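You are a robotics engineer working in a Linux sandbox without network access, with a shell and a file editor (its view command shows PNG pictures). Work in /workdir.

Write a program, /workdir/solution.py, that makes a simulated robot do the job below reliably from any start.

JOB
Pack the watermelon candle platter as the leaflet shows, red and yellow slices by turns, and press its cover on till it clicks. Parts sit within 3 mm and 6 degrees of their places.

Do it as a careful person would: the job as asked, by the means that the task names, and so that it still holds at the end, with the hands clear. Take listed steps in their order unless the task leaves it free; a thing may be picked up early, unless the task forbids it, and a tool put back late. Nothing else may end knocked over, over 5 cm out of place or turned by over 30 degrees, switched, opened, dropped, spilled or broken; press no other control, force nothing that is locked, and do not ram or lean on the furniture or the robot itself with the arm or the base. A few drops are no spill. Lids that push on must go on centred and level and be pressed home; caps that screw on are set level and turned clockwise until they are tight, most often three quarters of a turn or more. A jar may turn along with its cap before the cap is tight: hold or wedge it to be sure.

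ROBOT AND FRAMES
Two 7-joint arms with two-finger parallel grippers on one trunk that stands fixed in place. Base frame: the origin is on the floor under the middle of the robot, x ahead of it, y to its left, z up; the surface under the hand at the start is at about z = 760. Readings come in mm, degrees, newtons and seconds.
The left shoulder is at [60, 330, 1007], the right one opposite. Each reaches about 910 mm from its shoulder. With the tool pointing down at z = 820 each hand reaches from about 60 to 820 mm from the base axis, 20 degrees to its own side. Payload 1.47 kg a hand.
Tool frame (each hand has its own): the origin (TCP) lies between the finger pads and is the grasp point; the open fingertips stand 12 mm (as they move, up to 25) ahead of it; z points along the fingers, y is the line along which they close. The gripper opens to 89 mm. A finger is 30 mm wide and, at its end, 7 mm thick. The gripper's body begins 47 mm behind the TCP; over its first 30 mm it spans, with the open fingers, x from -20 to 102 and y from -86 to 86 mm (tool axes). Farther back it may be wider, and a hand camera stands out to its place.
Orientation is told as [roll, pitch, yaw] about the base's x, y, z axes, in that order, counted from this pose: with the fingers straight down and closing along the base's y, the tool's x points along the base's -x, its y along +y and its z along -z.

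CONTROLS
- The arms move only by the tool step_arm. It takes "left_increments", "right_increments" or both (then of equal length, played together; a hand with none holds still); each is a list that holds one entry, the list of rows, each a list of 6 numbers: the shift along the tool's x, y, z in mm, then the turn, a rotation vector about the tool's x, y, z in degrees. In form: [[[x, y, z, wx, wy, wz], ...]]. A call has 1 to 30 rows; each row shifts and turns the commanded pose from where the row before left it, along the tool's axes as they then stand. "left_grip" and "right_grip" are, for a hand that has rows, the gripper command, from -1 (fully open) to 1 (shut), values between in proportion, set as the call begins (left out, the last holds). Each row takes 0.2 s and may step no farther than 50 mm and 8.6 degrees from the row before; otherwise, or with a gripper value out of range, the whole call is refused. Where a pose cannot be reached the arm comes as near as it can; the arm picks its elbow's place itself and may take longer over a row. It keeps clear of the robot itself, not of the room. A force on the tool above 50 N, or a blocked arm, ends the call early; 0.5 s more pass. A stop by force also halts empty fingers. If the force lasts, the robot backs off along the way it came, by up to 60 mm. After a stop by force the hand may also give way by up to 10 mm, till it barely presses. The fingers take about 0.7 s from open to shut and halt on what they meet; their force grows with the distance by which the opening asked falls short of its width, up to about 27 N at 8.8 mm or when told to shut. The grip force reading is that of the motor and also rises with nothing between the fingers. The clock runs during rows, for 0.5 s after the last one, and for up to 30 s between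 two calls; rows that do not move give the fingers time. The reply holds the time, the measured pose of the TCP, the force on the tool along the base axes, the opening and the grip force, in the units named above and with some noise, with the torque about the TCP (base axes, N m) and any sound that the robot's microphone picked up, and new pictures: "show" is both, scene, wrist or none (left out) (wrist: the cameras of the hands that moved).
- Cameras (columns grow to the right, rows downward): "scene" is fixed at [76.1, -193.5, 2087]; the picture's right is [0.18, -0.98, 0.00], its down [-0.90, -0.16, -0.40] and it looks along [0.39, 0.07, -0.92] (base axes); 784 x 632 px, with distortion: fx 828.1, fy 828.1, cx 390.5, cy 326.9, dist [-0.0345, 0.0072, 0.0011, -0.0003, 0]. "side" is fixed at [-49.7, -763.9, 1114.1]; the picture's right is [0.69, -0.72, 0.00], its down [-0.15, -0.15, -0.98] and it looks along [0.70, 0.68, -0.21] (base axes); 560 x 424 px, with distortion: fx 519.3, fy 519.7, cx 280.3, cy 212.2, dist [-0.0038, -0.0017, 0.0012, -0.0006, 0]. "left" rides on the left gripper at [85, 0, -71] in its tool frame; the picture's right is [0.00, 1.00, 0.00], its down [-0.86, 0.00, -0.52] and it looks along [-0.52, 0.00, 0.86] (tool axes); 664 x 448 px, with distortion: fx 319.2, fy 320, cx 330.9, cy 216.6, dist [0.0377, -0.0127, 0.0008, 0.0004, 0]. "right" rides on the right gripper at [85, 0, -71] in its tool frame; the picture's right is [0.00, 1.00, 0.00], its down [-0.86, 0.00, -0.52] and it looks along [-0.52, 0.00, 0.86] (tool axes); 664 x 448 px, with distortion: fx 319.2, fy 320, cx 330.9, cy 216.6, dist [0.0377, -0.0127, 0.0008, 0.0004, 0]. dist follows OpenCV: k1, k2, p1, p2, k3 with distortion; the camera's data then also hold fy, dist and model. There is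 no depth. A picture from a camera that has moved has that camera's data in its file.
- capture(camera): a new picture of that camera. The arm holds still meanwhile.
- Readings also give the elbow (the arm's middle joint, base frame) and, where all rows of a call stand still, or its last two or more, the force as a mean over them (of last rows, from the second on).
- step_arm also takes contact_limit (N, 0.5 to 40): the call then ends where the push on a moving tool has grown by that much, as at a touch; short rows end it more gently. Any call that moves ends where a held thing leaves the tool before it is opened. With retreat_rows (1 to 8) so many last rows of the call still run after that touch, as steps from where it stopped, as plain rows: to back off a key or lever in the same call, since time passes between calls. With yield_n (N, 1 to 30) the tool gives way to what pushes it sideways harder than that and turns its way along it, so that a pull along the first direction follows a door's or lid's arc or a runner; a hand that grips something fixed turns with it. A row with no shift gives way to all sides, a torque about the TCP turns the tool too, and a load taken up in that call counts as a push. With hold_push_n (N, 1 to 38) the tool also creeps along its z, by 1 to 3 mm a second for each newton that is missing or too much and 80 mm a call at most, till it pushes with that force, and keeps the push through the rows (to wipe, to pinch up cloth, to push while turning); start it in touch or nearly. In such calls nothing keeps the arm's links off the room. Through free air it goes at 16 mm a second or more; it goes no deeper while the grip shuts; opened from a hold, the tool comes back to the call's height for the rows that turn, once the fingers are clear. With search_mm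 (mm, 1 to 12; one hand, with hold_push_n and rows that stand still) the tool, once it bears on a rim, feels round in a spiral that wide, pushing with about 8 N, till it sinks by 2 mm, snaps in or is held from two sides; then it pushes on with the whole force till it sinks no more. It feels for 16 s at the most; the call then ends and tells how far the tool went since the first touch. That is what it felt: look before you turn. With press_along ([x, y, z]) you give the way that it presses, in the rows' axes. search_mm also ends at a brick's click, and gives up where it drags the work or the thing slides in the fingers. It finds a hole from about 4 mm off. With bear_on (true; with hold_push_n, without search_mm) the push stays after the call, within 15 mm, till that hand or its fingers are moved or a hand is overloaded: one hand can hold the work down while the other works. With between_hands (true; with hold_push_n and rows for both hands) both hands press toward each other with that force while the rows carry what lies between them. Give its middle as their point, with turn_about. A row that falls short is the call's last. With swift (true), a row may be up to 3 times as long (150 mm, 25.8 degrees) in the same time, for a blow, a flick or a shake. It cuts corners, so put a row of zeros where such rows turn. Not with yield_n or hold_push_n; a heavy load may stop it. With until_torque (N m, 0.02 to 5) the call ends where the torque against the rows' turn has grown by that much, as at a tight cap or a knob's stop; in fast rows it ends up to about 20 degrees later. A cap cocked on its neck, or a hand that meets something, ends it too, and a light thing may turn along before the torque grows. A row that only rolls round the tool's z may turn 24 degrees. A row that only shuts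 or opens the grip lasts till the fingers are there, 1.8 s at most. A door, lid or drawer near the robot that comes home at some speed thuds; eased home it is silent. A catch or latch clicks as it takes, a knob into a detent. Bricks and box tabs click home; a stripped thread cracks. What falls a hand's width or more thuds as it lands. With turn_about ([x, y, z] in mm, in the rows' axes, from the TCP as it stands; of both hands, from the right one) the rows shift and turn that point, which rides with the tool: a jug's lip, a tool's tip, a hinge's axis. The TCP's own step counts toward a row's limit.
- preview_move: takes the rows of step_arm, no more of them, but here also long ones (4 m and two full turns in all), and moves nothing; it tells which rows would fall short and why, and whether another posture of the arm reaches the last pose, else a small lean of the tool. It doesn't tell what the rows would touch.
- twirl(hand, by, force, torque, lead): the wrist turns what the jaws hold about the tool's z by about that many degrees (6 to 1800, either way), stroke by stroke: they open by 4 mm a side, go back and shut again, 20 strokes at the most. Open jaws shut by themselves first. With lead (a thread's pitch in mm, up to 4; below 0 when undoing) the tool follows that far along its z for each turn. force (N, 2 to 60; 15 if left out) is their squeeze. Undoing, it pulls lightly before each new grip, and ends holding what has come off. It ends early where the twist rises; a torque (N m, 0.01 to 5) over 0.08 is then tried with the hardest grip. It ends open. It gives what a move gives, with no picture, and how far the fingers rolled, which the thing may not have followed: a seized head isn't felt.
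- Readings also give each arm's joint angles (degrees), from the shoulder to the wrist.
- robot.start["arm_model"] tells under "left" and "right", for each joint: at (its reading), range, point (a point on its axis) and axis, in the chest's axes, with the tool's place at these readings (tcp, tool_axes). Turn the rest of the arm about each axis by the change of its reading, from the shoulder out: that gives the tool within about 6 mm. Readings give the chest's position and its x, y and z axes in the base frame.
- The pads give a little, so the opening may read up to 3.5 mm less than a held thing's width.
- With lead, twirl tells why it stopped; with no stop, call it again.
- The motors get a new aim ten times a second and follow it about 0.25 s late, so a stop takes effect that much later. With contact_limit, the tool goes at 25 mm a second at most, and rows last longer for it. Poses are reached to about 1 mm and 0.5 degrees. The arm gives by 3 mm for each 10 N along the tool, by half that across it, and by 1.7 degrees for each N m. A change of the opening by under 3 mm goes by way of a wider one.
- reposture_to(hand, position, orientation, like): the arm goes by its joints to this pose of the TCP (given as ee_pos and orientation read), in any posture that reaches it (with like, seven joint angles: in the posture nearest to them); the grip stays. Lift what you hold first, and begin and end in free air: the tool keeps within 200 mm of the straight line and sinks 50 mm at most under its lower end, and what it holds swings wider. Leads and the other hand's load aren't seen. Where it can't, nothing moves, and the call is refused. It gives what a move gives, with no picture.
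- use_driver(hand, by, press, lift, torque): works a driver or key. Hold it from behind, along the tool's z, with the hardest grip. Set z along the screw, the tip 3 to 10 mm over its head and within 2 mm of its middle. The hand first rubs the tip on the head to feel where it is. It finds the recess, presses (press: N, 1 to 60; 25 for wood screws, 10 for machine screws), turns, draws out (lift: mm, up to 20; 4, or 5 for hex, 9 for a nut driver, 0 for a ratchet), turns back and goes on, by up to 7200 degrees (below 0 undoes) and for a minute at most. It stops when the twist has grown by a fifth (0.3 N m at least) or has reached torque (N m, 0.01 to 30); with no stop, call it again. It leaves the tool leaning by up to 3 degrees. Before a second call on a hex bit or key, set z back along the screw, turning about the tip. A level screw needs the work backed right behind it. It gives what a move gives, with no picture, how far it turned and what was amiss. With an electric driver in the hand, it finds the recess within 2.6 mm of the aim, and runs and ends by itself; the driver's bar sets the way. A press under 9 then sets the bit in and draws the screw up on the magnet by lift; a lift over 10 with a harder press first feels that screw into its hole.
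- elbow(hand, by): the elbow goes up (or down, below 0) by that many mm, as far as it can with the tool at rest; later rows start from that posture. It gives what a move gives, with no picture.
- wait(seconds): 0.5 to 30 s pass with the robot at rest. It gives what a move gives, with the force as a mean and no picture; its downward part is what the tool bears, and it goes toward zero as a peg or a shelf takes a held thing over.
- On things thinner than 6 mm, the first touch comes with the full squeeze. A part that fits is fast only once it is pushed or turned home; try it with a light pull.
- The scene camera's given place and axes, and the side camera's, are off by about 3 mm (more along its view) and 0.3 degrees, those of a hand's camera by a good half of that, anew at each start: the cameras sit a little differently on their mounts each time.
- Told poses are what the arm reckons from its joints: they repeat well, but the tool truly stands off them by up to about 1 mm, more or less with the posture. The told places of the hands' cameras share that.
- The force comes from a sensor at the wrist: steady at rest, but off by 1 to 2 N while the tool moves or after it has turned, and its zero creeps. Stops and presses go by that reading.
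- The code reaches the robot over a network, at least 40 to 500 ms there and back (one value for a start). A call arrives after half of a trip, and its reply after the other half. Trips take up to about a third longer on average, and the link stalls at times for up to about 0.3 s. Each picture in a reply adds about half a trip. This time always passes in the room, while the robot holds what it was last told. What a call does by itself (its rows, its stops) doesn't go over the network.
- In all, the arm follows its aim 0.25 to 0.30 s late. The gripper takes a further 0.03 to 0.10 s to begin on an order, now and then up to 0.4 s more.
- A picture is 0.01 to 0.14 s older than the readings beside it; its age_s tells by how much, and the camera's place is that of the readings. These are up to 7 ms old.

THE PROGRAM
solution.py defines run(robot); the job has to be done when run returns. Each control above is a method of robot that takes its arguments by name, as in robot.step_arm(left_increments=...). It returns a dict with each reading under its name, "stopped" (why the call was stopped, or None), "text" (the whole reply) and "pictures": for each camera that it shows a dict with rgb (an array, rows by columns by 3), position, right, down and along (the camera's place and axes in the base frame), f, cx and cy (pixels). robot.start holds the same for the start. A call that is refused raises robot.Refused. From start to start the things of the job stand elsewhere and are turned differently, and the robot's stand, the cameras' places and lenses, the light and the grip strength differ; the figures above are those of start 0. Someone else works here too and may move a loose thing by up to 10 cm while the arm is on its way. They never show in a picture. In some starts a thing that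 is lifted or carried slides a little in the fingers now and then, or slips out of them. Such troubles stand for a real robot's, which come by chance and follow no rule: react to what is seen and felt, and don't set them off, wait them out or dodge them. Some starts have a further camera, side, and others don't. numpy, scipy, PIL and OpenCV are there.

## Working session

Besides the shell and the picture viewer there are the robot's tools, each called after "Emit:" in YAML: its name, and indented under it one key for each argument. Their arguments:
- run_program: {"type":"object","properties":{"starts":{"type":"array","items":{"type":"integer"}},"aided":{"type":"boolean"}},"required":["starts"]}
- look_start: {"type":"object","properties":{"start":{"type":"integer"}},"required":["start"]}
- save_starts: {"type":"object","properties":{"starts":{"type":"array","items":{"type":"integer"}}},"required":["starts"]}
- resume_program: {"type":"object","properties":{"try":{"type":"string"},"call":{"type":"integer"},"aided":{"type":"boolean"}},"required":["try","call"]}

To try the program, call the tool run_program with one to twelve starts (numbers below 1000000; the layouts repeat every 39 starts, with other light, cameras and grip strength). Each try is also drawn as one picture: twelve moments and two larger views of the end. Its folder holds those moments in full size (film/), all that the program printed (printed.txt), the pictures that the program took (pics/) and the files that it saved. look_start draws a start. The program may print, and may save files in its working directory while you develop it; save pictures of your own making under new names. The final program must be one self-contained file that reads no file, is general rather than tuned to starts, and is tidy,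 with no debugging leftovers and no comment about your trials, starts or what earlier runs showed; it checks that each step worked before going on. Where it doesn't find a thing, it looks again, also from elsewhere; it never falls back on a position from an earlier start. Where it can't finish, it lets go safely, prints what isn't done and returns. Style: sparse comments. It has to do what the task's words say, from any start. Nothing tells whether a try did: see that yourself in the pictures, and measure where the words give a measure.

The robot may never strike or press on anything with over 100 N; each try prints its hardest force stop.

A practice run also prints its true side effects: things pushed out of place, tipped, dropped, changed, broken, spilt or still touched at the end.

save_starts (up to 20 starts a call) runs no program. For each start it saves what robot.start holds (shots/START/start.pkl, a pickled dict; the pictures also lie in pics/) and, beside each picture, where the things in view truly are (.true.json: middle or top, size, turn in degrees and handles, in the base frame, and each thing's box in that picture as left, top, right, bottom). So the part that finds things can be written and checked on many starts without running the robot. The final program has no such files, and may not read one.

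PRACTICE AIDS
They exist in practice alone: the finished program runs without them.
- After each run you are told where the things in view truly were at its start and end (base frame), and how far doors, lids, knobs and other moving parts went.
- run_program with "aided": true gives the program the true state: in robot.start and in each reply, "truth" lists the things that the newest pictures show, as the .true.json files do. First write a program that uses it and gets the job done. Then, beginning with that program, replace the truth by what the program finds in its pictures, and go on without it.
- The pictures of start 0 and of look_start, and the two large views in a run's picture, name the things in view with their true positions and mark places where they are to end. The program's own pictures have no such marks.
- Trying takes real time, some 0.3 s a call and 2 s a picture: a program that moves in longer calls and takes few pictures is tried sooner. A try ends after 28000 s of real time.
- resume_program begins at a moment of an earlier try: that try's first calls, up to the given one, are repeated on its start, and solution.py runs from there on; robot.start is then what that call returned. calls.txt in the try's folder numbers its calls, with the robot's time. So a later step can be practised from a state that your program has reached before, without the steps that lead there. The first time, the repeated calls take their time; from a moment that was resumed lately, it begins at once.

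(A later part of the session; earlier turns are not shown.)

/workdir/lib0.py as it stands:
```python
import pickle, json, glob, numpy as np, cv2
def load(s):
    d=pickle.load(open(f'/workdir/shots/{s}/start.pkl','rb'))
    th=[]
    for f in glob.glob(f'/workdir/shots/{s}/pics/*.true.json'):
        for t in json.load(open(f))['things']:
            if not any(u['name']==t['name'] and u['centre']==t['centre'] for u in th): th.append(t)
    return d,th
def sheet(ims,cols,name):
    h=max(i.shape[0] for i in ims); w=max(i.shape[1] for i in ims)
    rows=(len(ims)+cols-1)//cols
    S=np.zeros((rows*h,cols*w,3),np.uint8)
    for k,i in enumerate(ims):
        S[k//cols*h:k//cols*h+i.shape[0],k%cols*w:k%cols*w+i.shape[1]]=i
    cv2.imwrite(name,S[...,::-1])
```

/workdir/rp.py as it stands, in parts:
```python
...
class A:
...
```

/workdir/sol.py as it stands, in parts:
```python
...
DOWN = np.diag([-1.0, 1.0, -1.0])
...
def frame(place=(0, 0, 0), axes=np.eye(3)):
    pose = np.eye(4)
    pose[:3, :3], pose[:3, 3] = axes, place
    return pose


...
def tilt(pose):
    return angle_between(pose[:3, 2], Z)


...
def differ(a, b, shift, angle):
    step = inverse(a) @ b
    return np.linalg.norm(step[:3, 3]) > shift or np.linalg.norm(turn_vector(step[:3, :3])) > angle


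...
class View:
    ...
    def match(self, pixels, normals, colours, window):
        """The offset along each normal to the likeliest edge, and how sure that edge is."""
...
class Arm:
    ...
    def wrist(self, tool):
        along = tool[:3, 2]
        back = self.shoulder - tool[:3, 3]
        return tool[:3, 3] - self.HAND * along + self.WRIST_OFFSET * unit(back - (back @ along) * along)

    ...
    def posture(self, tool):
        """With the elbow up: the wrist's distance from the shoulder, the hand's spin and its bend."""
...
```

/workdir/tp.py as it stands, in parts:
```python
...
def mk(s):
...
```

Emit:
run_program:
  starts: [55,37,69,76,94,63,108,81]
  aided: true

```text
start 55: the program ran to its end; ended at 481 s after 215 calls; force stops 0; side effects: none; picture: runs/011_start55/film.png
truly, at the start (base frame, mm): round gift platter middle [557.0, 12.0, 772.0], turned -87.0 degrees; round white candle middle [323.0, -231.0, 778.0], turned -99.0 degrees; red slice candle middle [395.0, 313.0, 785.0], turned 46.0 degrees; yellow slice candle middle [398.0, 192.0, 785.0], turned 92.0 degrees; red slice candle middle [587.0, 182.0, 785.0], turned -110.0 degrees; yellow slice candle middle [506.0, 331.0, 785.0], turned 62.0 degrees; red slice candle middle [504.0, 201.0, 785.0], turned -90.0 degrees; yellow slice candle middle [622.0, 296.0, 785.0], turned 117.0 degrees; clear platter cover middle [562.0, -201.0, 813.0], turned -6.0 degrees; slice candle board middle [514.0, 247.0, 764.0], turned -102.0 degrees; platter cover board middle [503.0, -214.0, 764.0], turned -97.0 degrees
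truly, at the end (base frame, mm): round gift platter middle [557.0, 12.0, 772.0], turned -87.0 degrees; round white candle middle [362.0, -1.0, 787.0], turned -166.0 degrees; red slice candle middle [596.0, 37.0, 790.0], turned 33.0 degrees; yellow slice candle middle [517.0, -14.0, 790.0], turned -148.0 degrees; red slice candle middle [515.0, 33.0, 790.0], turned 152.0 degrees; yellow slice candle middle [598.0, -11.0, 790.0], turned -28.0 degrees; red slice candle middle [559.0, -35.0, 790.0], turned -87.0 degrees; yellow slice candle middle [555.0, 57.0, 790.0], turned 92.0 degrees; clear platter cover middle [562.0, -201.0, 813.0], turned -6.0 degrees; sponge middle [425.0, -630.0, 776.0]; candle snuffer middle [457.0, -770.0, 775.0], turned 174.0 degrees; kitchen scale middle [450.0, 830.0, 769.0], turned -90.0 degrees; slice candle board middle [514.0, 247.0, 764.0], turned -102.0 degrees; platter cover board middle [504.0, -214.0, 764.0], turned -97.0 degrees; craft stick middle [670.0, 485.0, 761.0], turned -92.0 degrees
Setback: the right hand cannot get where it was sent
Setback: the right hand cannot get where it was sent
Setback: the right hand cannot get where it was sent
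Setback: the right hand cannot get where it was sent
Setback: the right hand cannot get where it was sent
Setback: the right hand cannot get where it was sent
Setback: the right hand cannot get where it was sent
Setback: the right hand cannot get where it was sent
Not done: 1 x white candle, 1 x cover

start 37: the program ran to its end; ended at 398 s after 188 calls; force stops 0; side effects: none; picture: runs/011_start37/film.png
truly, at the start (base frame, mm): round gift platter middle [608.0, -87.0, 772.0], turned -82.0 degrees; round white candle middle [438.0, -339.0, 778.0], turned -90.0 degrees; red slice candle middle [481.0, 238.0, 785.0], turned -144.0 degrees; yellow slice candle middle [464.0, 38.0, 782.0], turned -174.0 degrees; red slice candle middle [721.0, 71.0, 785.0], turned -68.0 degrees; yellow slice candle middle [602.0, 191.0, 785.0], turned 92.0 degrees; red slice candle middle [595.0, 97.0, 785.0], turned -82.0 degrees; yellow slice candle middle [720.0, 215.0, 785.0], turned -14.0 degrees; clear platter cover middle [657.0, -313.0, 813.0], turned -93.0 degrees; slice candle board middle [598.0, 144.0, 764.0], turned -94.0 degrees; platter cover board middle [617.0, -311.0, 764.0], turned -93.0 degrees
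truly, at the end (base frame, mm): round gift platter middle [608.0, -87.0, 772.0], turned -82.0 degrees; round white candle middle [608.0, -87.0, 801.0], turned 119.0 degrees; red slice candle middle [565.0, -69.0, 790.0], turned 158.0 degrees; yellow slice candle middle [651.0, -104.0, 790.0], turned -22.0 degrees; red slice candle middle [615.0, -134.0, 790.0], turned -82.0 degrees; yellow slice candle middle [602.0, -41.0, 790.0], turned 98.0 degrees; red slice candle middle [645.0, -58.0, 790.0], turned 38.0 degrees; yellow slice candle middle [572.0, -115.0, 790.0], turned -142.0 degrees; clear platter cover middle [608.0, -87.0, 819.0], turned -55.0 degrees; kitchen scale tare button middle [464.0, 675.0, 779.0], slid to -0.0 (shut 0.0, open 2.0); sponge middle [525.0, -730.0, 776.0]; kitchen scale middle [550.0, 730.0, 769.0], turned -90.0 degrees
truly, parts that move: kitchen scale tare button slides from 0 (shut) to 2 (open) mm: -0 at the start, -0 to -0 on the way, -0 at the end
Setback: the right hand met something beside the white candle
The platter is packed and its cover has clicked on.

start 69: the program ran to its end; ended at 360 s after 166 calls; force stops 0; side effects: none; picture: runs/011_start69/film.png
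truly, at the start (base frame, mm): round gift platter middle [702.0, -72.0, 772.0], turned -93.0 degrees; round white candle middle [528.0, -380.0, 796.0], turned -45.0 degrees; red slice candle middle [516.0, 226.0, 785.0], turned 64.0 degrees; yellow slice candle middle [566.0, -62.0, 776.0], turned -173.0 degrees; red slice candle middle [730.0, 104.0, 783.0], turned 172.0 degrees; yellow slice candle middle [651.0, 274.0, 785.0], turned -45.0 degrees; red slice candle middle [627.0, 113.0, 785.0], turned 95.0 degrees; yellow slice candle middle [754.0, 274.0, 785.0], turned -154.0 degrees; clear platter cover middle [658.0, -315.0, 813.0], turned 87.0 degrees; slice candle board middle [628.0, 211.0, 764.0], turned -88.0 degrees; platter cover board middle [616.0, -337.0, 764.0], turned -86.0 degrees
truly, at the end (base frame, mm): round gift platter middle [702.0, -72.0, 772.0], turned -93.0 degrees; round white candle middle [701.0, -72.0, 801.0], turned -20.0 degrees; red slice candle middle [741.0, -98.0, 790.0], turned -33.0 degrees; yellow slice candle middle [663.0, -47.0, 790.0], turned 147.0 degrees; red slice candle middle [660.0, -93.0, 790.0], turned -152.0 degrees; yellow slice candle middle [743.0, -51.0, 790.0], turned 27.0 degrees; red slice candle middle [704.0, -25.0, 790.0], turned 87.0 degrees; yellow slice candle middle [699.0, -119.0, 790.0], turned -93.0 degrees; clear platter cover middle [702.0, -72.0, 819.0], turned 112.0 degrees; kitchen scale tare button middle [514.0, 675.0, 779.0], slid to -0.0 (shut 0.0, open 2.0); sponge middle [575.0, -730.0, 776.0]; kitchen scale middle [600.0, 730.0, 769.0], turned -90.0 degrees; platter cover board middle [616.0, -337.0, 764.0], turned -86.0 degrees
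truly, parts that move: kitchen scale tare button slides from 0 (shut) to 2 (open) mm: -0 at the start, -0 to -0 on the way, -0 at the end
The platter is packed and its cover has clicked on.

start 76: the program ran to its end; ended at 350 s after 178 calls; force stops 0; side effects: none; picture: runs/011_start76/film.png
truly, at the start (base frame, mm): round gift platter middle [608.0, -87.0, 772.0], turned -82.0 degrees; round white candle middle [438.0, -339.0, 778.0], turned -90.0 degrees; red slice candle middle [481.0, 238.0, 785.0], turned -144.0 degrees; yellow slice candle middle [464.0, 38.0, 782.0], turned -174.0 degrees; red slice candle middle [721.0, 71.0, 785.0], turned -68.0 degrees; yellow slice candle middle [602.0, 191.0, 785.0], turned 92.0 degrees; red slice candle middle [595.0, 97.0, 785.0], turned -82.0 degrees; yellow slice candle middle [720.0, 215.0, 785.0], turned -14.0 degrees; clear platter cover middle [657.0, -313.0, 813.0], turned -93.0 degrees; slice candle board middle [598.0, 144.0, 764.0], turned -94.0 degrees; craft stick middle [770.0, 385.0, 761.0], turned -92.0 degrees; craft stick middle [783.0, 374.0, 761.0], turned -92.0 degrees; craft stick middle [797.0, 391.0, 761.0], turned -90.0 degrees; platter cover board middle [617.0, -311.0, 764.0], turned -93.0 degrees; craft stick middle [812.0, 369.0, 761.0], turned -88.0 degrees
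truly, at the end (base frame, mm): round gift platter middle [608.0, -87.0, 772.0], turned -82.0 degrees; round white candle middle [607.0, -87.0, 801.0], turned 0.0 degrees; red slice candle middle [565.0, -70.0, 790.0], turned 158.0 degrees; yellow slice candle middle [651.0, -104.0, 790.0], turned -21.0 degrees; red slice candle middle [615.0, -133.0, 790.0], turned -82.0 degrees; yellow slice candle middle [602.0, -41.0, 790.0], turned 97.0 degrees; red slice candle middle [645.0, -59.0, 790.0], turned 40.0 degrees; yellow slice candle middle [572.0, -116.0, 790.0], turned -142.0 degrees; clear platter cover middle [608.0, -87.0, 819.0], turned -55.0 degrees; kitchen scale tare button middle [464.0, 675.0, 779.0], slid to -0.0 (shut 0.0, open 2.0); sponge middle [525.0, -730.0, 776.0]; kitchen scale middle [550.0, 730.0, 769.0], turned -90.0 degrees
truly, parts that move: kitchen scale tare button slides from 0 (shut) to 2 (open) mm: -0 at the start, -0 to -0 on the way, -0 at the end
The platter is packed and its cover has clicked on.

start 94: the program ran to its end; ended at 515 s after 232 calls; force stops 0; side effects: none; picture: runs/011_start94/film.png
truly, at the start (base frame, mm): round gift platter middle [557.0, 12.0, 772.0], turned -87.0 degrees; round white candle middle [323.0, -231.0, 778.0], turned -99.0 degrees; red slice candle middle [395.0, 313.0, 785.0], turned 46.0 degrees; yellow slice candle middle [398.0, 192.0, 785.0], turned 92.0 degrees; red slice candle middle [587.0, 183.0, 785.0], turned -110.0 degrees; yellow slice candle middle [506.0, 331.0, 785.0], turned 62.0 degrees; red slice candle middle [504.0, 201.0, 785.0], turned -90.0 degrees; yellow slice candle middle [622.0, 297.0, 785.0], turned 117.0 degrees; clear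 platter cover middle [562.0, -200.0, 813.0], turned -6.0 degrees; platter cover board middle [504.0, -214.0, 764.0], turned -97.0 degrees; slice candle board middle [514.0, 247.0, 764.0], turned -102.0 degrees; platter leaflet middle [810.0, -150.0, 893.0], turned -90.0 degrees; craft stick middle [670.0, 485.0, 761.0], turned -92.0 degrees; craft stick middle [682.0, 474.0, 761.0], turned -91.0 degrees; craft stick middle [697.0, 491.0, 761.0], turned -90.0 degrees; craft stick middle [712.0, 469.0, 761.0], turned -88.0 degrees
truly, at the end (base frame, mm): round gift platter middle [557.0, 12.0, 772.0], turned -87.0 degrees; round white candle middle [556.0, 12.0, 801.0], turned -162.0 degrees; red slice candle middle [596.0, 37.0, 790.0], turned 33.0 degrees; yellow slice candle middle [517.0, -13.0, 790.0], turned -148.0 degrees; red slice candle middle [559.0, -35.0, 790.0], turned -87.0 degrees; yellow slice candle middle [555.0, 58.0, 790.0], turned 92.0 degrees; red slice candle middle [515.0, 33.0, 790.0], turned 153.0 degrees; yellow slice candle middle [599.0, -9.0, 790.0], turned -27.0 degrees; clear platter cover middle [557.0, 12.0, 819.0], turned -4.0 degrees; sponge middle [425.0, -630.0, 776.0]; candle snuffer middle [458.0, -770.0, 775.0], turned 174.0 degrees; kitchen scale middle [450.0, 830.0, 769.0], turned -90.0 degrees; slice candle board middle [514.0, 247.0, 764.0], turned -102.0 degrees; platter cover board middle [504.0, -214.0, 764.0], turned -97.0 degrees; craft stick middle [670.0, 485.0, 761.0], turned -92.0 degrees
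truly, parts that move: kitchen scale tare button slides from 0 (shut) to 2 (open) mm: -0 at the start, -0 to -0 on the way, -0 at the end
Setback: the right hand cannot get where it was sent
Setback: the right hand cannot get where it was sent
The platter is packed and its cover has clicked on.

start 63: the program ran to its end; ended at 274 s after 139 calls; force stops 0; side effects: none; picture: runs/011_start63/film.png
truly, at the start (base frame, mm): round gift platter middle [655.0, 63.0, 772.0], turned -90.0 degrees; round white candle middle [492.0, -171.0, 796.0], turned -18.0 degrees; red slice candle middle [480.0, 346.0, 785.0], turned 163.0 degrees; yellow slice candle middle [482.0, 148.0, 776.0], turned -130.0 degrees; red slice candle middle [702.0, 284.0, 785.0], turned 160.0 degrees; yellow slice candle middle [555.0, 350.0, 785.0], turned 179.0 degrees; red slice candle middle [594.0, 197.0, 776.0], turned -113.0 degrees; yellow slice candle middle [694.0, 405.0, 785.0], turned -120.0 degrees; clear platter cover middle [641.0, -152.0, 813.0], turned 156.0 degrees; platter cover board middle [587.0, -183.0, 764.0], turned -91.0 degrees; slice candle board middle [579.0, 347.0, 764.0], turned -89.0 degrees
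truly, at the end (base frame, mm): round gift platter middle [655.0, 63.0, 772.0], turned -90.0 degrees; round white candle middle [655.0, 62.0, 801.0], turned 12.0 degrees; red slice candle middle [615.0, 86.0, 790.0], turned 150.0 degrees; yellow slice candle middle [696.0, 39.0, 790.0], turned -30.0 degrees; red slice candle middle [696.0, 86.0, 790.0], turned 30.0 degrees; yellow slice candle middle [656.0, 109.0, 790.0], turned 90.0 degrees; red slice candle middle [656.0, 16.0, 790.0], turned -90.0 degrees; yellow slice candle middle [616.0, 40.0, 790.0], turned -150.0 degrees; clear platter cover middle [655.0, 63.0, 819.0], turned -115.0 degrees; sponge middle [525.0, -580.0, 776.0]; candle snuffer middle [557.0, -720.0, 775.0], turned 174.0 degrees; slice candle board middle [579.0, 347.0, 764.0], turned -89.0 degrees; kitchen scale tare button middle [464.0, 825.0, 779.0], slid to -0.0 (shut 0.0, open 2.0)
truly, parts that move: kitchen scale tare button slides from 0 (shut) to 2 (open) mm: -0 at the start, -0 to -0 on the way, -0 at the end
The platter is packed and its cover has clicked on.

start 108: the program ran to its end; ended at 336 s after 180 calls; force stops 0; side effects: none; picture: runs/011_start108/film.png
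truly, at the start (base frame, mm): round gift platter middle [702.0, -72.0, 772.0], turned -93.0 degrees; round white candle middle [528.0, -380.0, 796.0], turned -45.0 degrees; red slice candle middle [516.0, 226.0, 785.0], turned 64.0 degrees; yellow slice candle middle [566.0, -62.0, 776.0], turned -173.0 degrees; red slice candle middle [730.0, 104.0, 783.0], turned 172.0 degrees; yellow slice candle middle [651.0, 274.0, 785.0], turned -45.0 degrees; red slice candle middle [627.0, 113.0, 785.0], turned 95.0 degrees; yellow slice candle middle [754.0, 274.0, 785.0], turned -154.0 degrees; clear platter cover middle [658.0, -315.0, 813.0], turned 87.0 degrees; kitchen scale tare button middle [514.0, 675.0, 779.0], slid to -0.0 (shut 0.0, open 2.0); platter cover board middle [616.0, -337.0, 764.0], turned -86.0 degrees; kitchen scale middle [600.0, 730.0, 769.0], turned -90.0 degrees
truly, at the end (base frame, mm): round gift platter middle [702.0, -72.0, 772.0], turned -93.0 degrees; round white candle middle [701.0, -73.0, 801.0], turned -19.0 degrees; red slice candle middle [705.0, -26.0, 790.0], turned 88.0 degrees; yellow slice candle middle [700.0, -119.0, 790.0], turned -92.0 degrees; red slice candle middle [741.0, -97.0, 790.0], turned -33.0 degrees; yellow slice candle middle [744.0, -51.0, 790.0], turned 27.0 degrees; red slice candle middle [661.0, -94.0, 790.0], turned -153.0 degrees; yellow slice candle middle [663.0, -47.0, 790.0], turned 147.0 degrees; clear platter cover middle [702.0, -72.0, 819.0], turned 113.0 degrees; kitchen scale tare button middle [514.0, 675.0, 779.0], slid to -0.0 (shut 0.0, open 2.0); sponge middle [575.0, -730.0, 776.0]; kitchen scale middle [600.0, 730.0, 769.0], turned -90.0 degrees; platter cover board middle [616.0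, -337.0, 764.0], turned -86.0 degrees
truly, parts that move: kitchen scale tare button slides from 0 (shut) to 2 (open) mm: -0 at the start, -0 to -0 on the way, -0 at the end
The platter is packed and its cover has clicked on.

start 81: the program ran to its end; ended at 325 s after 166 calls; force stops 0; side effects: none; picture: runs/011_start81/film.png
truly, at the start (base frame, mm): round gift platter middle [658.0, 30.0, 772.0], turned -61.0 degrees; round white candle middle [457.0, -219.0, 796.0], turned 31.0 degrees; red slice candle middle [498.0, 368.0, 785.0], turned -125.0 degrees; yellow slice candle middle [469.0, 205.0, 785.0], turned 0.0 degrees; red slice candle middle [672.0, 227.0, 785.0], turned -98.0 degrees; yellow slice candle middle [586.0, 321.0, 785.0], turned 96.0 degrees; red slice candle middle [587.0, 227.0, 785.0], turned -78.0 degrees; yellow slice candle middle [714.0, 364.0, 785.0], turned -110.0 degrees; clear platter cover middle [646.0, -221.0, 813.0], turned -56.0 degrees; platter cover board middle [578.0, -236.0, 764.0], turned -89.0 degrees; slice candle board middle [586.0, 274.0, 764.0], turned -90.0 degrees
truly, at the end (base frame, mm): round gift platter middle [658.0, 30.0, 772.0], turned -61.0 degrees; round white candle middle [658.0, 30.0, 801.0], turned 61.0 degrees; red slice candle middle [705.0, 30.0, 790.0], turned 0.0 degrees; yellow slice candle middle [681.0, -10.0, 790.0], turned -60.0 degrees; red slice candle middle [636.0, 71.0, 790.0], turned 120.0 degrees; yellow slice candle middle [682.0, 70.0, 790.0], turned 59.0 degrees; red slice candle middle [634.0, -10.0, 790.0], turned -121.0 degrees; yellow slice candle middle [612.0, 31.0, 790.0], turned 180.0 degrees; clear platter cover middle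 [658.0, 30.0, 819.0], turned -26.0 degrees; sponge middle [525.0, -630.0, 776.0]; kitchen scale tare button middle [464.0, 775.0, 779.0], slid to -0.0 (shut 0.0, open 2.0); candle snuffer middle [557.0, -770.0, 775.0], turned 174.0 degrees
truly, parts that move: kitchen scale tare button slides from 0 (shut) to 2 (open) mm: -0 at the start, -0 to -0 on the way, -0 at the end
Setback: the yellow slice has shifted too far in the fingers
The platter is packed and its cover has clicked on.
```

```bash
cd /workdir; ./sm 11; grep -n "PLAN whi" runs/011_start55/log.txt | head -3;  ./lg 11_55 128 160 210 'packed|truth|loose'
```

```text
== 011_start108 END calls 180 looks 52 cpu 25 real 473
 S rR0>4 rR15>3 rL15>1 rL30>N(t15) t rR30>5 yR0>4 yL30>0 yL15>N t yR42>2 wR0>w wR0>w cR0>c <snap>
== 011_start37 END calls 188 looks 54 cpu 37 real 512
 S rL0>3(t8) rL0>3 rL15>5 rR0>1 yR0>0(t11) yL0>2 t yL0>4 wR90>N(t90) t wR45>N(t91) wR45>N(t90) t [#131 L38 the right hand met something beside the white candle] S wR45>N(t93) t wR0>w t cR0>c <snap> t
== 011_start55 END calls 215 looks 48 cpu 45 real 623
 S rL0>1 rL0>3 rL0>5 t yL0>2 t yL0>0 yR0>4 t wR90>N(t89) t wR45>N(t89) pv#118 pv#120 [#123 L34 the right hand cannot get where it was sent] S wR90>N(t89) t wR45>N(t89) {L42 [3.8, 0.0, 2.8] [-0.0, 10.9, -0.0] 0.79} [#152 L42 the right hand cannot get where it was sent] t S wR0>w pv#170 pv#172 REF#174 [#174 L46 the right hand cannot get where it was sent] t S pv#181 pv#183 [#187 L47 the right hand cannot get where it was sent] S pv#188 pv#190 [#194 L47 the right hand cannot get where it was sent] S pv#195 pv#197 [#201 L47 the right hand cannot get where it was sent] S pv#202 pv#204 [#208 L47 the right hand cannot get where it was sent] pv#209 pv#211 [#215 L47 the right hand cannot get where it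 was sent]
== 011_start63 END calls 139 looks 41 cpu 23 real 391
 S rL0>3 rL0>5 rL0>1 yL0>0 yL0>2 yL0>4 wL0>w cR25>c <snap>
== 011_start69 END calls 166 looks 47 cpu 28 real 499
 S rL15>4(t15) rR15>2 t rL0>N t rR15>0 {L17 [0.5, 0.0, 4.3] [0.3, 8.0, -0.1] 0.89} yR0>3 t yL30>5 yL30>1 {L32 [-4.1, -0.2, 1.2] [-0.0, 0.1, -0.5] 1.00} t t t wR0>w {L39 [-1.8, 0.1, 5.6] [0.0, 3.8, -0.0] 0.96} cR0>c <snap>
== 011_start76 END calls 178 looks 51 cpu 36 real 473
 S rL0>3 rL15>5 rR0>1 yR0>0(t11) yL0>2 yL0>4 wR90>N(t89) t wR45>N(t90) wR45>N(t90) t {L38 [-1.2, 0.8, -1.1] [0.1, -4.9, 0.2] 0.83} t wR0>w t S cR0>c <snap>
== 011_start81 END calls 166 looks 48 cpu 25 real 463
 S rL0>0 rL0>2 rL0>4 yL0>1 t {L20 [2.8, 0.3, -1.4] [0.3, -0.1, 0.2] 0.92} [#67 L20 the yellow slice has shifted too far in the fingers] t S yL0>1 yL0>3 {L30 [0.4, -0.0, 1.1] [-0.1, 3.0, 0.6] 0.98} t yR0>5 wL0>w t cR0>c <snap>
== 011_start94 END calls 232 looks 62 cpu 72 real 686
 S rL0>1 t rL0>5 S rL0>3 t rL0>5 yL0>0 t yL0>2 yR0>4 t wR90>N(t91) t wR45>N(t89) pv#126 pv#128 [#132 L37 the right hand cannot get where it was sent] S pv#133 pv#135 wR90>N(t89) t wR45>N(t89) [#156 L42 the right hand cannot get where it was sent] S wR90>N(t89) t wR45>N(t91) pv#174 pv#176 {L50 [0.7, -0.0, -2.3] [-0.0, 0.0, -0.0] 0.87} t wL0>w cR0>c <snap> t
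239:PLAN whi [ 322.4 -232.   778.1] y168.0 t89.6 s0.84 right lean 90 open 50.0 slot None cost 29.6
271:PLAN whi [ 422.2 -174.2  786.9] y-59.7 t89.0 s0.99 right lean 45 open 50.0 slot None cost 21.9
286:PLAN whi [ 422.2 -174.2  786.9] y-59.7 t89.0 s0.84 right lean 90 open 50.0 slot None cost 29.6
  #128 step r n24 [422.3, -172.6, 863.3] [-0.1, -0.8, -149.7] F [-0.2, -0.2, 0.0] w 88.8 q [ 1. 45. -7.] t 262.9 
LOOK 36 (#128) 0.0s pla [556.6  11.3 760.5] y-28.1 t0.0 s0.00
  #129 step r n6 [423.0, -174.3, 831.1] [-0.1, -0.8, -149.7] F [-0.2, -0.1, 0.1] w 50.1 q [ 0. 39. -7.] t 265.1 
LOOK 37 (#129) 0.0s pla [556.6  11.3 760.5] y-28.1 t0.0 s0.00
  #130 step r n6 [422.7, -174.5, 807.4] [0.4, -1.2, -149.2] F [0.0, 0.0, 0.0] w 50.1 q [-2. 35. -6.] t 267.2 
  #131 step r n2 [422.8, -174.0, 803.8] [0.0, -0.7, -149.8] F [0.1, 0.1, -0.2] w 50.1 q [-1. 34. -6.] t 268.4 
  #132 step r n1 [422.9, -173.9, 803.9] [0.0, -0.7, -149.7] F [0.2, 0.2, 0.0] w 35.6 q [-1. 34. -6.] t 269.8 
  #133 step r n4 [422.5, -174.2, 825.5] [0.0, -0.7, -149.7] F [0.1, 0.0, -0.6] w 35.6 q [-0. 38. -7.] t 271.4 
  #134 step r n2 [422.4, -174.3, 825.2] [0.0, -0.7, -149.7] F [0.2, 0.1, -0.6] w 35.6 q [-0. 38. -7.] t 272.6 
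LOAD white candle shift [-0.5  0.  -0.1] turn [-0.  -0.1 -0.3] s0.91
LOOK 38 (#134) 0.0s pla [556.6  11.3 760.5] y-28.1 t0.0 s0.00
SET_DOWN
  #136 step r n9 [398.8, -47.4, 829.4] [-0.2, 0.4, -150.3] F [0.2, 0.2, -0.3] w 35.2 q [-3. 39. 12.] t 287.4 
  #137 step r n21 [398.9, -47.4, 795.6] [-0.1, 0.4, -150.3] F [0.1, 0.0, 0.4] w 35.2 q [-5. 33. 14.] t 292.1 ["stopped in row 20 (right hand): the force on the tool changed by as much as was asked; the commande
RELEASE
  #138 step r n1 [398.8, -47.5, 795.6] [-0.1, 0.4, -150.3] F [-0.1, -0.1, 0.1] w 44.5 q [-5. 33. 14.] t 293.3 
  #139 step r n4 [398.6, -46.9, 825.2] [-0.2, 0.4, -150.3] F [0.1, -0.1, 0.1] w 44.5 q [-3. 38. 12.] t 294.9 
  #140 step r n4 [398.2, -47.5, 862.4] [-0.2, 0.3, -150.3] F [-0.1, -0.2, 0.0] w 88.8 q [-1. 44. 11.] t 296.7 
LOOK 39 (#140) 0.0s pla [556.6  11.3 760.5] y-28.1 t0.0 s0.00
PLAN whi [398.3 -47.4 778.2] y-60.3 t89.0 s0.94 right lean 45 open 50.0 slot None cost 21.9
  #142 step r n30 [338.3, -81.5, 909.6] [-0.2, -43.9, 29.8] F [-1.7, -0.8, -0.3] w 88.8 q [ -50.  -10. -122.] t 304.2 
  #143 step r n4 [338.1, -81.6, 834.5] [-0.1, -43.8, 29.6] F [-1.7, -1.1, -0.4] w 88.8 q [-54. -68. -81.] t 307.5 
LOOK 40 (#143) 0.2s pla [556.6  11.3 760.5] y-28.1 t0.0 s0.61
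  #144 step r n7 [358.5, -70.8, 809.1] [0.3, -46.0, 30.1] F [-1.9, -1.0, -0.4] w 50.1 q [-41. -70. -84.] t 310.0 
LOOK 41 (#144) 0.1s pla [556.6  11.3 760.5] y-28.1 t0.0 s0.77
  #145 step r n5 [371.9, -62.5, 794.4] [0.2, -45.3, 29.7] F [0.1, 0.0, 0.1] w 50.1 q [-39. -69. -84.] t 311.9 
  #146 step r n2 [374.2, -61.7, 791.1] [0.2, -45.3, 29.7] F [0.1, 0.0, 0.1] w 50.1 q [-38. -69. -84.] t 313.1 
  #147 step r n1 [373.9, -61.5, 791.4] [0.1, -44.9, 29.8] F [-0.3, -0.2, 0.2] w 35.6 q [-39. -69. -84.] t 314.5 
  #148 step r n4 [373.7, -61.8, 813.4] [0.1, -44.9, 29.8] F [-0.1, 0.1, -0.6] w 35.6 q [-45. -68. -84.] t 316.1 
  #149 step r n2 [373.8, -61.7, 813.3] [0.1, -44.9, 29.8] F [-0.1, 0.1, -0.5] w 35.6 q [-45. -68. -84.] t 317.4 
LOAD white candle shift [3.8 0.  2.8] turn [-0.  10.9 -0. ] s0.79
LOOK 42 (#149) 0.0s pla [556.6  11.3 760.5] y-28.1 t0.0 s0.00
SET_DOWN
  #151 step r n30 [384.2, -47.6, 888.0] [23.6, 23.2, -145.1] F [1.2, 0.6, -0.1] w 35.6 q [-105.  -70.  140.] t 325.0 
  #152 step r n11 [387.1, -46.5, 888.7] [11.0, 31.6, 176.9] F [1.6, 0.4, -0.1] w 35.6 q [-94. -94. 175.] t 327.0 ['right hand out of reach, approached as far as the arm can: row 6 (row 6: joint 6, 7 at its end 
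SETBACK the right hand cannot get where it was sent
FREE_HANDS
SET_DOWN
  #154 step r n27 [403.0, -58.7, 850.6] [-0.3, 34.3, -59.7] F [0.7, 0.2, -0.1] w 35.6 q [-109.  -83.   31.] t 333.7 
  #155 step r n21 [403.6, -58.7, 819.4] [-0.3, 34.2, -59.7] F [0.0, 0.0, 0.4] w 35.6 q [-107.  -81.   28.] t 338.1 ["stopped in row 18 (right hand): the force on the tool changed by as much as was asked; the co
RELEASE
  #156 step r n1 [403.6, -58.7, 819.4] [-0.3, 34.2, -59.7] F [0.1, 0.1, 0.2] w 43.6 q [-107.  -81.   28.] t 339.2 
  #157 step r n4 [405.3, -62.4, 848.1] [-0.3, 34.2, -59.7] F [0.0, 0.0, 0.0] w 43.6 q [-110.  -83.   30.] t 340.9 
  #158 step r n4 [413.0, -74.6, 879.9] [-0.3, 34.2, -59.8] F [-0.1, 0.1, -0.2] w 88.8 q [-115.  -84.   34.] t 342.4 
LOOK 43 (#158) 0.2s pla [556.6  10.5 760.1] y-28.1 t0.1 s0.84
SURVEY
  #160 step r n30 [310.6, -520.9, 1026.4] [0.0, 0.0, 108.8] F [0.8, 0.7, -0.3] w 88.8 q [-136.  -90.  161.] t 349.9 
```

```bash
cd /workdir && ./lg 11_55 117 127 330 'packed|truth|loose|LOOK'; ./lg 11_55 168 190 330 'packed|truth|loose|LOOK' | cut -c1-260; ./lg 11_37 120 132 250 'packed|truth|LOOK'
```

```text
  #117 step r n4 [422.1, -173.6, 871.2] [0.0, -0.1, -149.7] F [0.0, -0.1, 0.0] w 88.8 q [  7.  46. -12.] t 242.9 
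PLAN whi [ 422.2 -174.2  786.9] y-59.7 t89.0 s0.99 right lean 45 open 50.0 slot None cost 21.9
  #118 preview ['right hand would fall short: row 15, 16 (row 15: joint 4, 7 at its end (1 is at the shoulder); short by 7.0 mm and 13.0 degrees; another posture of th']
  #119 elbo r n0 [422.0, -173.7, 871.1] [0.0, -0.1, -149.7] F [0.1, 0.0, 0.1] w 88.8 q [  7.  46. -12.] t 244.7 ['right hand out of reach, approached as far as the arm can: row 1']
  #120 preview ['right hand would fall short: row 15, 16 (row 15: joint 4, 7 at its end (1 is at the shoulder); short by 7.0 mm and 13.0 degrees; another posture of th']
  #121 step r n7 [421.7, -173.6, 999.7] [0.0, -0.1, -149.7] F [0.0, -0.1, -0.1] w 88.8 q [ 11.  69. -16.] t 247.2 
  #122 repo r n0 [363.3, -209.2, 999.7] [0.3, -43.9, 30.0] F [-0.9, -0.6, -0.1] w 88.8 q [ 72.  61. 121.] t 250.9 
  #123 step r n9 [362.8, -209.2, 959.2] [0.0, -44.1, 30.3] F [-1.1, -0.9, 0.0] w 88.8 q [ 63.  31. 127.] t 252.8 ["right hand out of reach, approached as far as the arm can: row 3 (row 3: the arm would meet the robot's body; short by 9.0 mm and 0.0 degrees)"]
SETBACK the right hand cannot get where it was sent
FREE_HANDS
SURVEY
  #125 step r n11 [309.7, -520.5, 1028.0] [0.0, 0.0, 52.6] F [-1.1, -0.4, -0.3] w 88.8 q [-2. 76. 92.] t 256.2 
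PLAN whi [ 422.2 -174.2  786.9] y-59.7 t89.0 s0.84 right lean 90 open 50.0 slot None cost 29.6
  #168 step r n1 [402.8, -57.7, 820.7] [-0.2, 0.0, -149.7] F [0.1, -0.1, 0.1] w 35.6 q [-112.  -76.  136.] t 363.1 
  #169 step r n4 [403.0, -57.6, 843.3] [-0.1, 0.0, -149.7] F [0.1, 0.0, -0.6] w 35.6 q [-115.  -78.  137.] t 364.6 
INSERT
  #170 preview ['right hand would fall short: row 8, 9 (row 8: joint 6 at its end (1 is at the shoulder); short by 18.0 mm and 0.0 degrees; another posture of the arm ']
  #171 elbo r n0 [403.2, -57.7, 843.0] [-0.1, 0.1, -149.7] F [0.1, -0.1, -0.6] w 35.6 q [-160.  -55.  171.] t 366.7 ['right hand out of reach, approached as far as the arm can: row 1']
  #172 preview ['right hand would fall short: row 8, 9 (row 8: joint 6 at its end (1 is at the shoulder); short by 17.0 mm and 0.0 degrees; another posture of the arm ']
  #173 step r n8 [402.8, -57.2, 999.8] [-0.1, 0.0, -149.7] F [0.0, 0.3, -0.5] w 35.6 q [-147.  -82.  161.] t 369.4 
  #174 reposture_to REFUSED it found no way there; nothing moved
SETBACK the right hand cannot get where it was sent
FREE_HANDS
SET_DOWN
  #176 step r n9 [362.4, -0.8, 854.5] [0.0, -0.2, -120.3] F [-0.4, 0.0, -0.4] w 35.6 q [-143.  -62.  138.] t 372.6 
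  #177 step r n20 [362.5, -0.8, 820.5] [0.0, -0.2, -120.3] F [0.1, 0.0, 0.3] w 35.6 q [-142.  -58.  136.] t 377.2 ["stopped in row 19 (right hand): the force on the tool changed by as much as was asked; the commanded pose now lies on the row's line, as far alo
RELEASE
  #178 step r n1 [362.5, -0.8, 820.5] [0.0, -0.2, -119.8] F [0.0, 0.0, 0.1] w 43.6 q [-142.  -58.  136.] t 378.8 
  #179 step r n4 [362.4, -1.1, 850.9] [0.0, -0.2, -119.8] F [0.0, 0.0, -0.1] w 43.6 q [-143.  -62.  137.] t 380.4 
  #180 step r n4 [362.4, -0.8, 887.6] [-0.1, -0.1, -120.1] F [0.3, -0.1, -0.1] w 88.8 q [-146.  -66.  139.] t 382.0 
SURVEY
  #181 preview ['right hand would fall short: row 19, 20, 21, 22, 23, 24, 25 (row 19: joint 6, 7 at its end (1 is at the shoulder); short by 11.0 mm and 4.0 degrees; a']
  #182 elbo r n0 [362.4, -0.5, 887.9] [-0.1, 0.0, -120.1] F [0.2, 0.0, 0.0] w 88.8 q [-159.  -62.  150.] t 383.8 ['right hand out of reach, approached as far as the arm can: row 1']
  #183 preview ['right hand would fall short: row 19, 20, 21, 22, 23, 24, 25 (row 19: joint 6, 7 at its end (1 is at the shoulder); short by 11.0 mm and 4.0 degrees; a']
  #184 step r n6 [362.4, -1.3, 1000.7] [0.0, -0.1, -120.1] F [0.1, 0.0, -0.1] w 88.8 q [-153.  -81.  146.] t 386.0 
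  #185 repo r n0 [310.0, -519.9, 1027.0] [0.0, 0.2, 52.6] F [-1.7, -0.8, -0.4] w 88.8 q [-154.  -78. -121.] t 392.2 
  #186 step r n30 [309.8, -520.4, 1027.4] [0.0, -0.1, -174.2] F [0.5, 0.0, -0.1] w 88.8 q [-141.  -87.   89.] t 399.0 
  #187 step r n18 [309.2, -520.8, 1026.1] [0.1, 0.1, 88.5] F [-0.1, -0.1, -0.2] w 88.8 q [-133.  -95.  176.] t 402.5 ['right hand out of reach, approached as far as the arm can: row 13 (row 13: joint 6, 7 at its end (1 is at the shoulder); short by 1.0 mm and 
SETBACK the right hand cannot get where it was sent
FREE_HANDS
SURVEY
  #188 preview ['right hand would fall short: row 2, 3, 4, 5, 6 (row 2: joint 6, 7 at its end (1 is at the shoulder); short by 1.0 mm and 7.0 degrees; another posture ']
  #189 elbo r n0 [309.4, -520.9, 1026.1] [0.1, 0.1, 88.4] F [-0.2, -0.1, -0.2] w 88.8 q [-133.  -95.  176.] t 403.8 ['right hand out of reach, approached as far as the arm can: row 1']
  #190 preview ['right hand would fall short: row 2, 3, 4, 5, 6 (row 2: joint 6, 7 at its end (1 is at the shoulder); short by 1.0 mm and 7.0 degrees; another posture ']
  #120 step r n19 [451.2, -179.0, 829.3] [0.0, 0.0, -59.7] F [-0.2, 0.0, -0.6] w 35.3 q [ -1.  38. -98.] t 252.0 
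  #121 step r n21 [451.2, -179.6, 795.6] [0.1, 0.0, -59.8] F [0.1, 0.1, 0.1] w 35.3 q [ -4.  32. -96.] t 256.6 ["stopped in row 19 (right hand): the force on the tool changed by as much as was asked; the commanded pose now lies on the row's line, as 
RELEASE
  #122 step r n1 [451.1, -179.6, 795.6] [0.1, 0.0, -59.8] F [-0.1, 0.0, 0.0] w 44.3 q [ -4.  32. -96.] t 257.8 
  #123 step r n4 [451.1, -179.5, 825.8] [0.1, 0.0, -59.8] F [0.0, 0.0, -0.4] w 44.3 q [ -2.  38. -98.] t 259.4 
  #124 step r n4 [451.3, -179.4, 862.8] [-0.1, 0.0, -59.8] F [0.0, 0.1, -0.4] w 88.9 q [  0.  44. -99.] t 260.9 
   loose cov [ 657.6 -310.9  855.5] y0.0 t1.2 s1.00 | whi [ 451.1 -179.9  778.3] y-149.9 t91.0 s1.00
PLAN whi [ 451.1 -179.9  778.3] y-149.9 t91.0 s1.00 right lean 45 open 50.0 slot None cost 22.0
  #126 step r n11 [415.2, -119.4, 832.8] [0.1, -46.2, -60.0] F [0.3, -0.1, 0.2] w 88.9 q [-54.  72. -33.] t 264.8 
   loose cov [ 641.3 -295.2  855.1] y0.0 t0.0 s0.83 | whi [ 451.2 -180.7  778.7] y-150.4 t90.0 s0.81
PLAN whi [ 451.2 -180.7  778.7] y-150.4 t90.0 s0.81 right lean 45 open 50.0 slot None cost 22.0
  #128 step r n30 [473.2, -219.6, 910.1] [-16.6, -24.2, 155.3] F [-0.2, 0.0, -0.5] w 88.9 q [27. 70. 17.] t 272.5 
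  #129 step r n10 [485.2, -241.4, 833.8] [-0.6, -45.0, 120.2] F [0.2, 0.5, -0.2] w 88.9 q [36. 75. 34.] t 275.3 
   loose cov [ 641.3 -295.2  855.1] y0.0 t0.0 s0.83 | whi [ 449.4 -177.3  778. ] y-149.7 t91.6 s0.91
  #130 step r n7 [473.6, -218.6, 809.9] [-0.5, -46.7, 120.7] F [0.1, 0.1, -0.3] w 50.0 q [39. 72. 33.] t 277.7 
   loose cov [ 641.3 -295.2  855.1] y0.0 t0.0 s0.83 | whi [ 452.  -180.7  780.5] y-150.6 t93.7 s0.91
  #131 step r n5 [468.8, -209.5, 797.3] [-0.5, -48.2, 119.7] F [-0.2, 0.4, 0.3] w 50.0 q [41. 71. 32.] t 280.0 ["stopped in row 5 (right hand): the force on the tool changed by as much as was asked; the commanded pose now lies on the row's line, as f
SETBACK the right hand met something beside the white candle
FREE_HANDS
  #132 step r n1 [469.4, -210.2, 797.6] [-0.4, -48.4, 119.6] F [-0.5, 0.7, 1.7] w 56.2 q [41. 71. 32.] t 281.2 
```

```bash
cd /workdir && export OMP_NUM_THREADS=1 OPENBLAS_NUM_THREADS=1 && cat > t13.py <<'E'
import re,glob
from tp import *
np.set_printoptions(precision=0,suppress=True,linewidth=170)
j=mk(0);A={a.side[0]:a for a in j.arms}
for f in sorted(glob.glob('runs/011_start[5937][5476]/log.txt')):
  last=None
  for l in open(f):
    m=re.match(r'  #(\d+) (\w+) (\w) n\d+ (\[.*?\]) (\[.*?\]) F .* q \[(.*?)\]',l)
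    if not m: continue
    tool=frame(eval(m[4]),Rotation.from_euler('xyz',eval(m[5]),degrees=True).as_matrix()@DOWN);q=np.array(m[6].split(),float)
    a=A[m[3]];p=np.array(a.posture(tool))
    if tilt(tool)<145 and (last is None or differ(last,tool,80,15)) or p[0]<230 and (last is None or differ(last,tool,80,15)):
        print(f[14:16],m[1],m[3],tool[:3,3],np.array(eval(m[5])),'model',p,'q',q,a.wrist(tool));last=tool
E
python3 t13.py; python3 rp.py 11_37 32,33,35,36,37,38 1
```

```text
37 126 r [ 415. -119.  833.] [  0. -46. -60.] model [379.  31.  65.] q [-54.  72. -33.] [ 271.  -15. 1020.]
37 129 r [ 485. -241.  834.] [ -1. -45. 120.] model [447. -30.  74.] q [36. 75. 34.] [ 500. -405. 1033.]
37 139 r [ 476. -262.  908.] [-12.  44. -78.] model [452. 134.  83.] q [  37.   87. -132.] [ 490. -431. 1103.]
37 141 r [ 474. -222.  811.] [  0.  46. -60.] model [436. 152.  71.] q [  42.   74. -150.] [ 492. -386. 1009.]
37 148 r [ 447. -101.  847.] [ -0. -45.  30.] model [225.   0.  35.] q [-133.   23.  -75.] [ 251. -216.  969.]
55 105 r [ 323. -233.  856.] [  0.  -1. 172.] model [229. -28.  45.] q [25. 50.  9.] [ 255. -259. 1104.]
55 122 r [ 363. -209. 1000.] [  0. -44.  30.] model [ 158. -142.   29.] q [ 72.  61. 121.] [ 161. -309. 1126.]
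55 142 r [338. -82. 910.] [ -0. -44.  30.] model [155.  36.  17.] q [ -50.  -10. -122.] [ 159. -216. 1039.]
55 144 r [358. -71. 809.] [  0. -46.  30.] model [184.  -2.  51.] q [-41. -70. -84.] [ 185. -216.  933.]
76 124 r [ 416. -113.  832.] [  0. -45. -60.] model [383.  31.  64.] q [-54.  72. -33.] [ 273.  -12. 1022.]
76 127 r [ 487. -236.  834.] [  0. -45. 120.] model [450. -31.  74.] q [35. 75. 36.] [ 504. -399. 1034.]
76 135 r [ 445. -160.  850.] [  0.  50. 120.] model [ 370. -149.   66.] q [-58.  72. 144.] [ 291.  -42. 1020.]
94 113 r [ 316. -236.  856.] [  0.   1. 172.] model [213. -30.  44.] q [-35.  52.  55.] [ 239. -262. 1102.]
94 130 r [ 357. -256. 1001.] [  0. -44.  30.] model [ 153. -119.   43.] q [-137.  -39.  -75.] [ 151. -343. 1129.]
94 131 r [ 357. -256.  943.] [-36.  28. 154.] model [112.  25.  31.] q [-105.  -51.  113.] [ 150. -337. 1073.]
94 132 r [ 357. -256.  924.] [-40. -20.  98.] model [102. -40.  27.] q [-94. -64. 175.] [ 149. -335. 1056.]
94 155 r [333. -88. 910.] [  0. -44.  30.] model [146.  38.  16.] q [ -40.   -9. -130.] [ 154. -223. 1039.]
94 178 r [ 320.  -43. 1000.] [  0. -46.  60.] model [ 195. -107.   17.] q [-133.  -27.  -70.] [ 185. -229. 1118.]
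94 179 r [320. -44. 944.] [ -38.   30. -178.] model [168.  82.  15.] q [-91. -31. 110.] [ 181. -228. 1063.]
94 180 r [319. -45. 833.] [  0. -46.  60.] model [167.  -0.  45.] q [-10. -42. 159.] [ 172. -219.  956.]
94 188 r [357.   5. 878.] [ -32.   27. -128.] model [314.  86.  45.] q [-53.  37.   8.] [ 334. -184. 1053.]
94 189 r [362.   8. 847.] [  0.  45. -60.] model [356. 143.  54.] q [-57.  54. -52.] [ 382. -181. 1023.]
```

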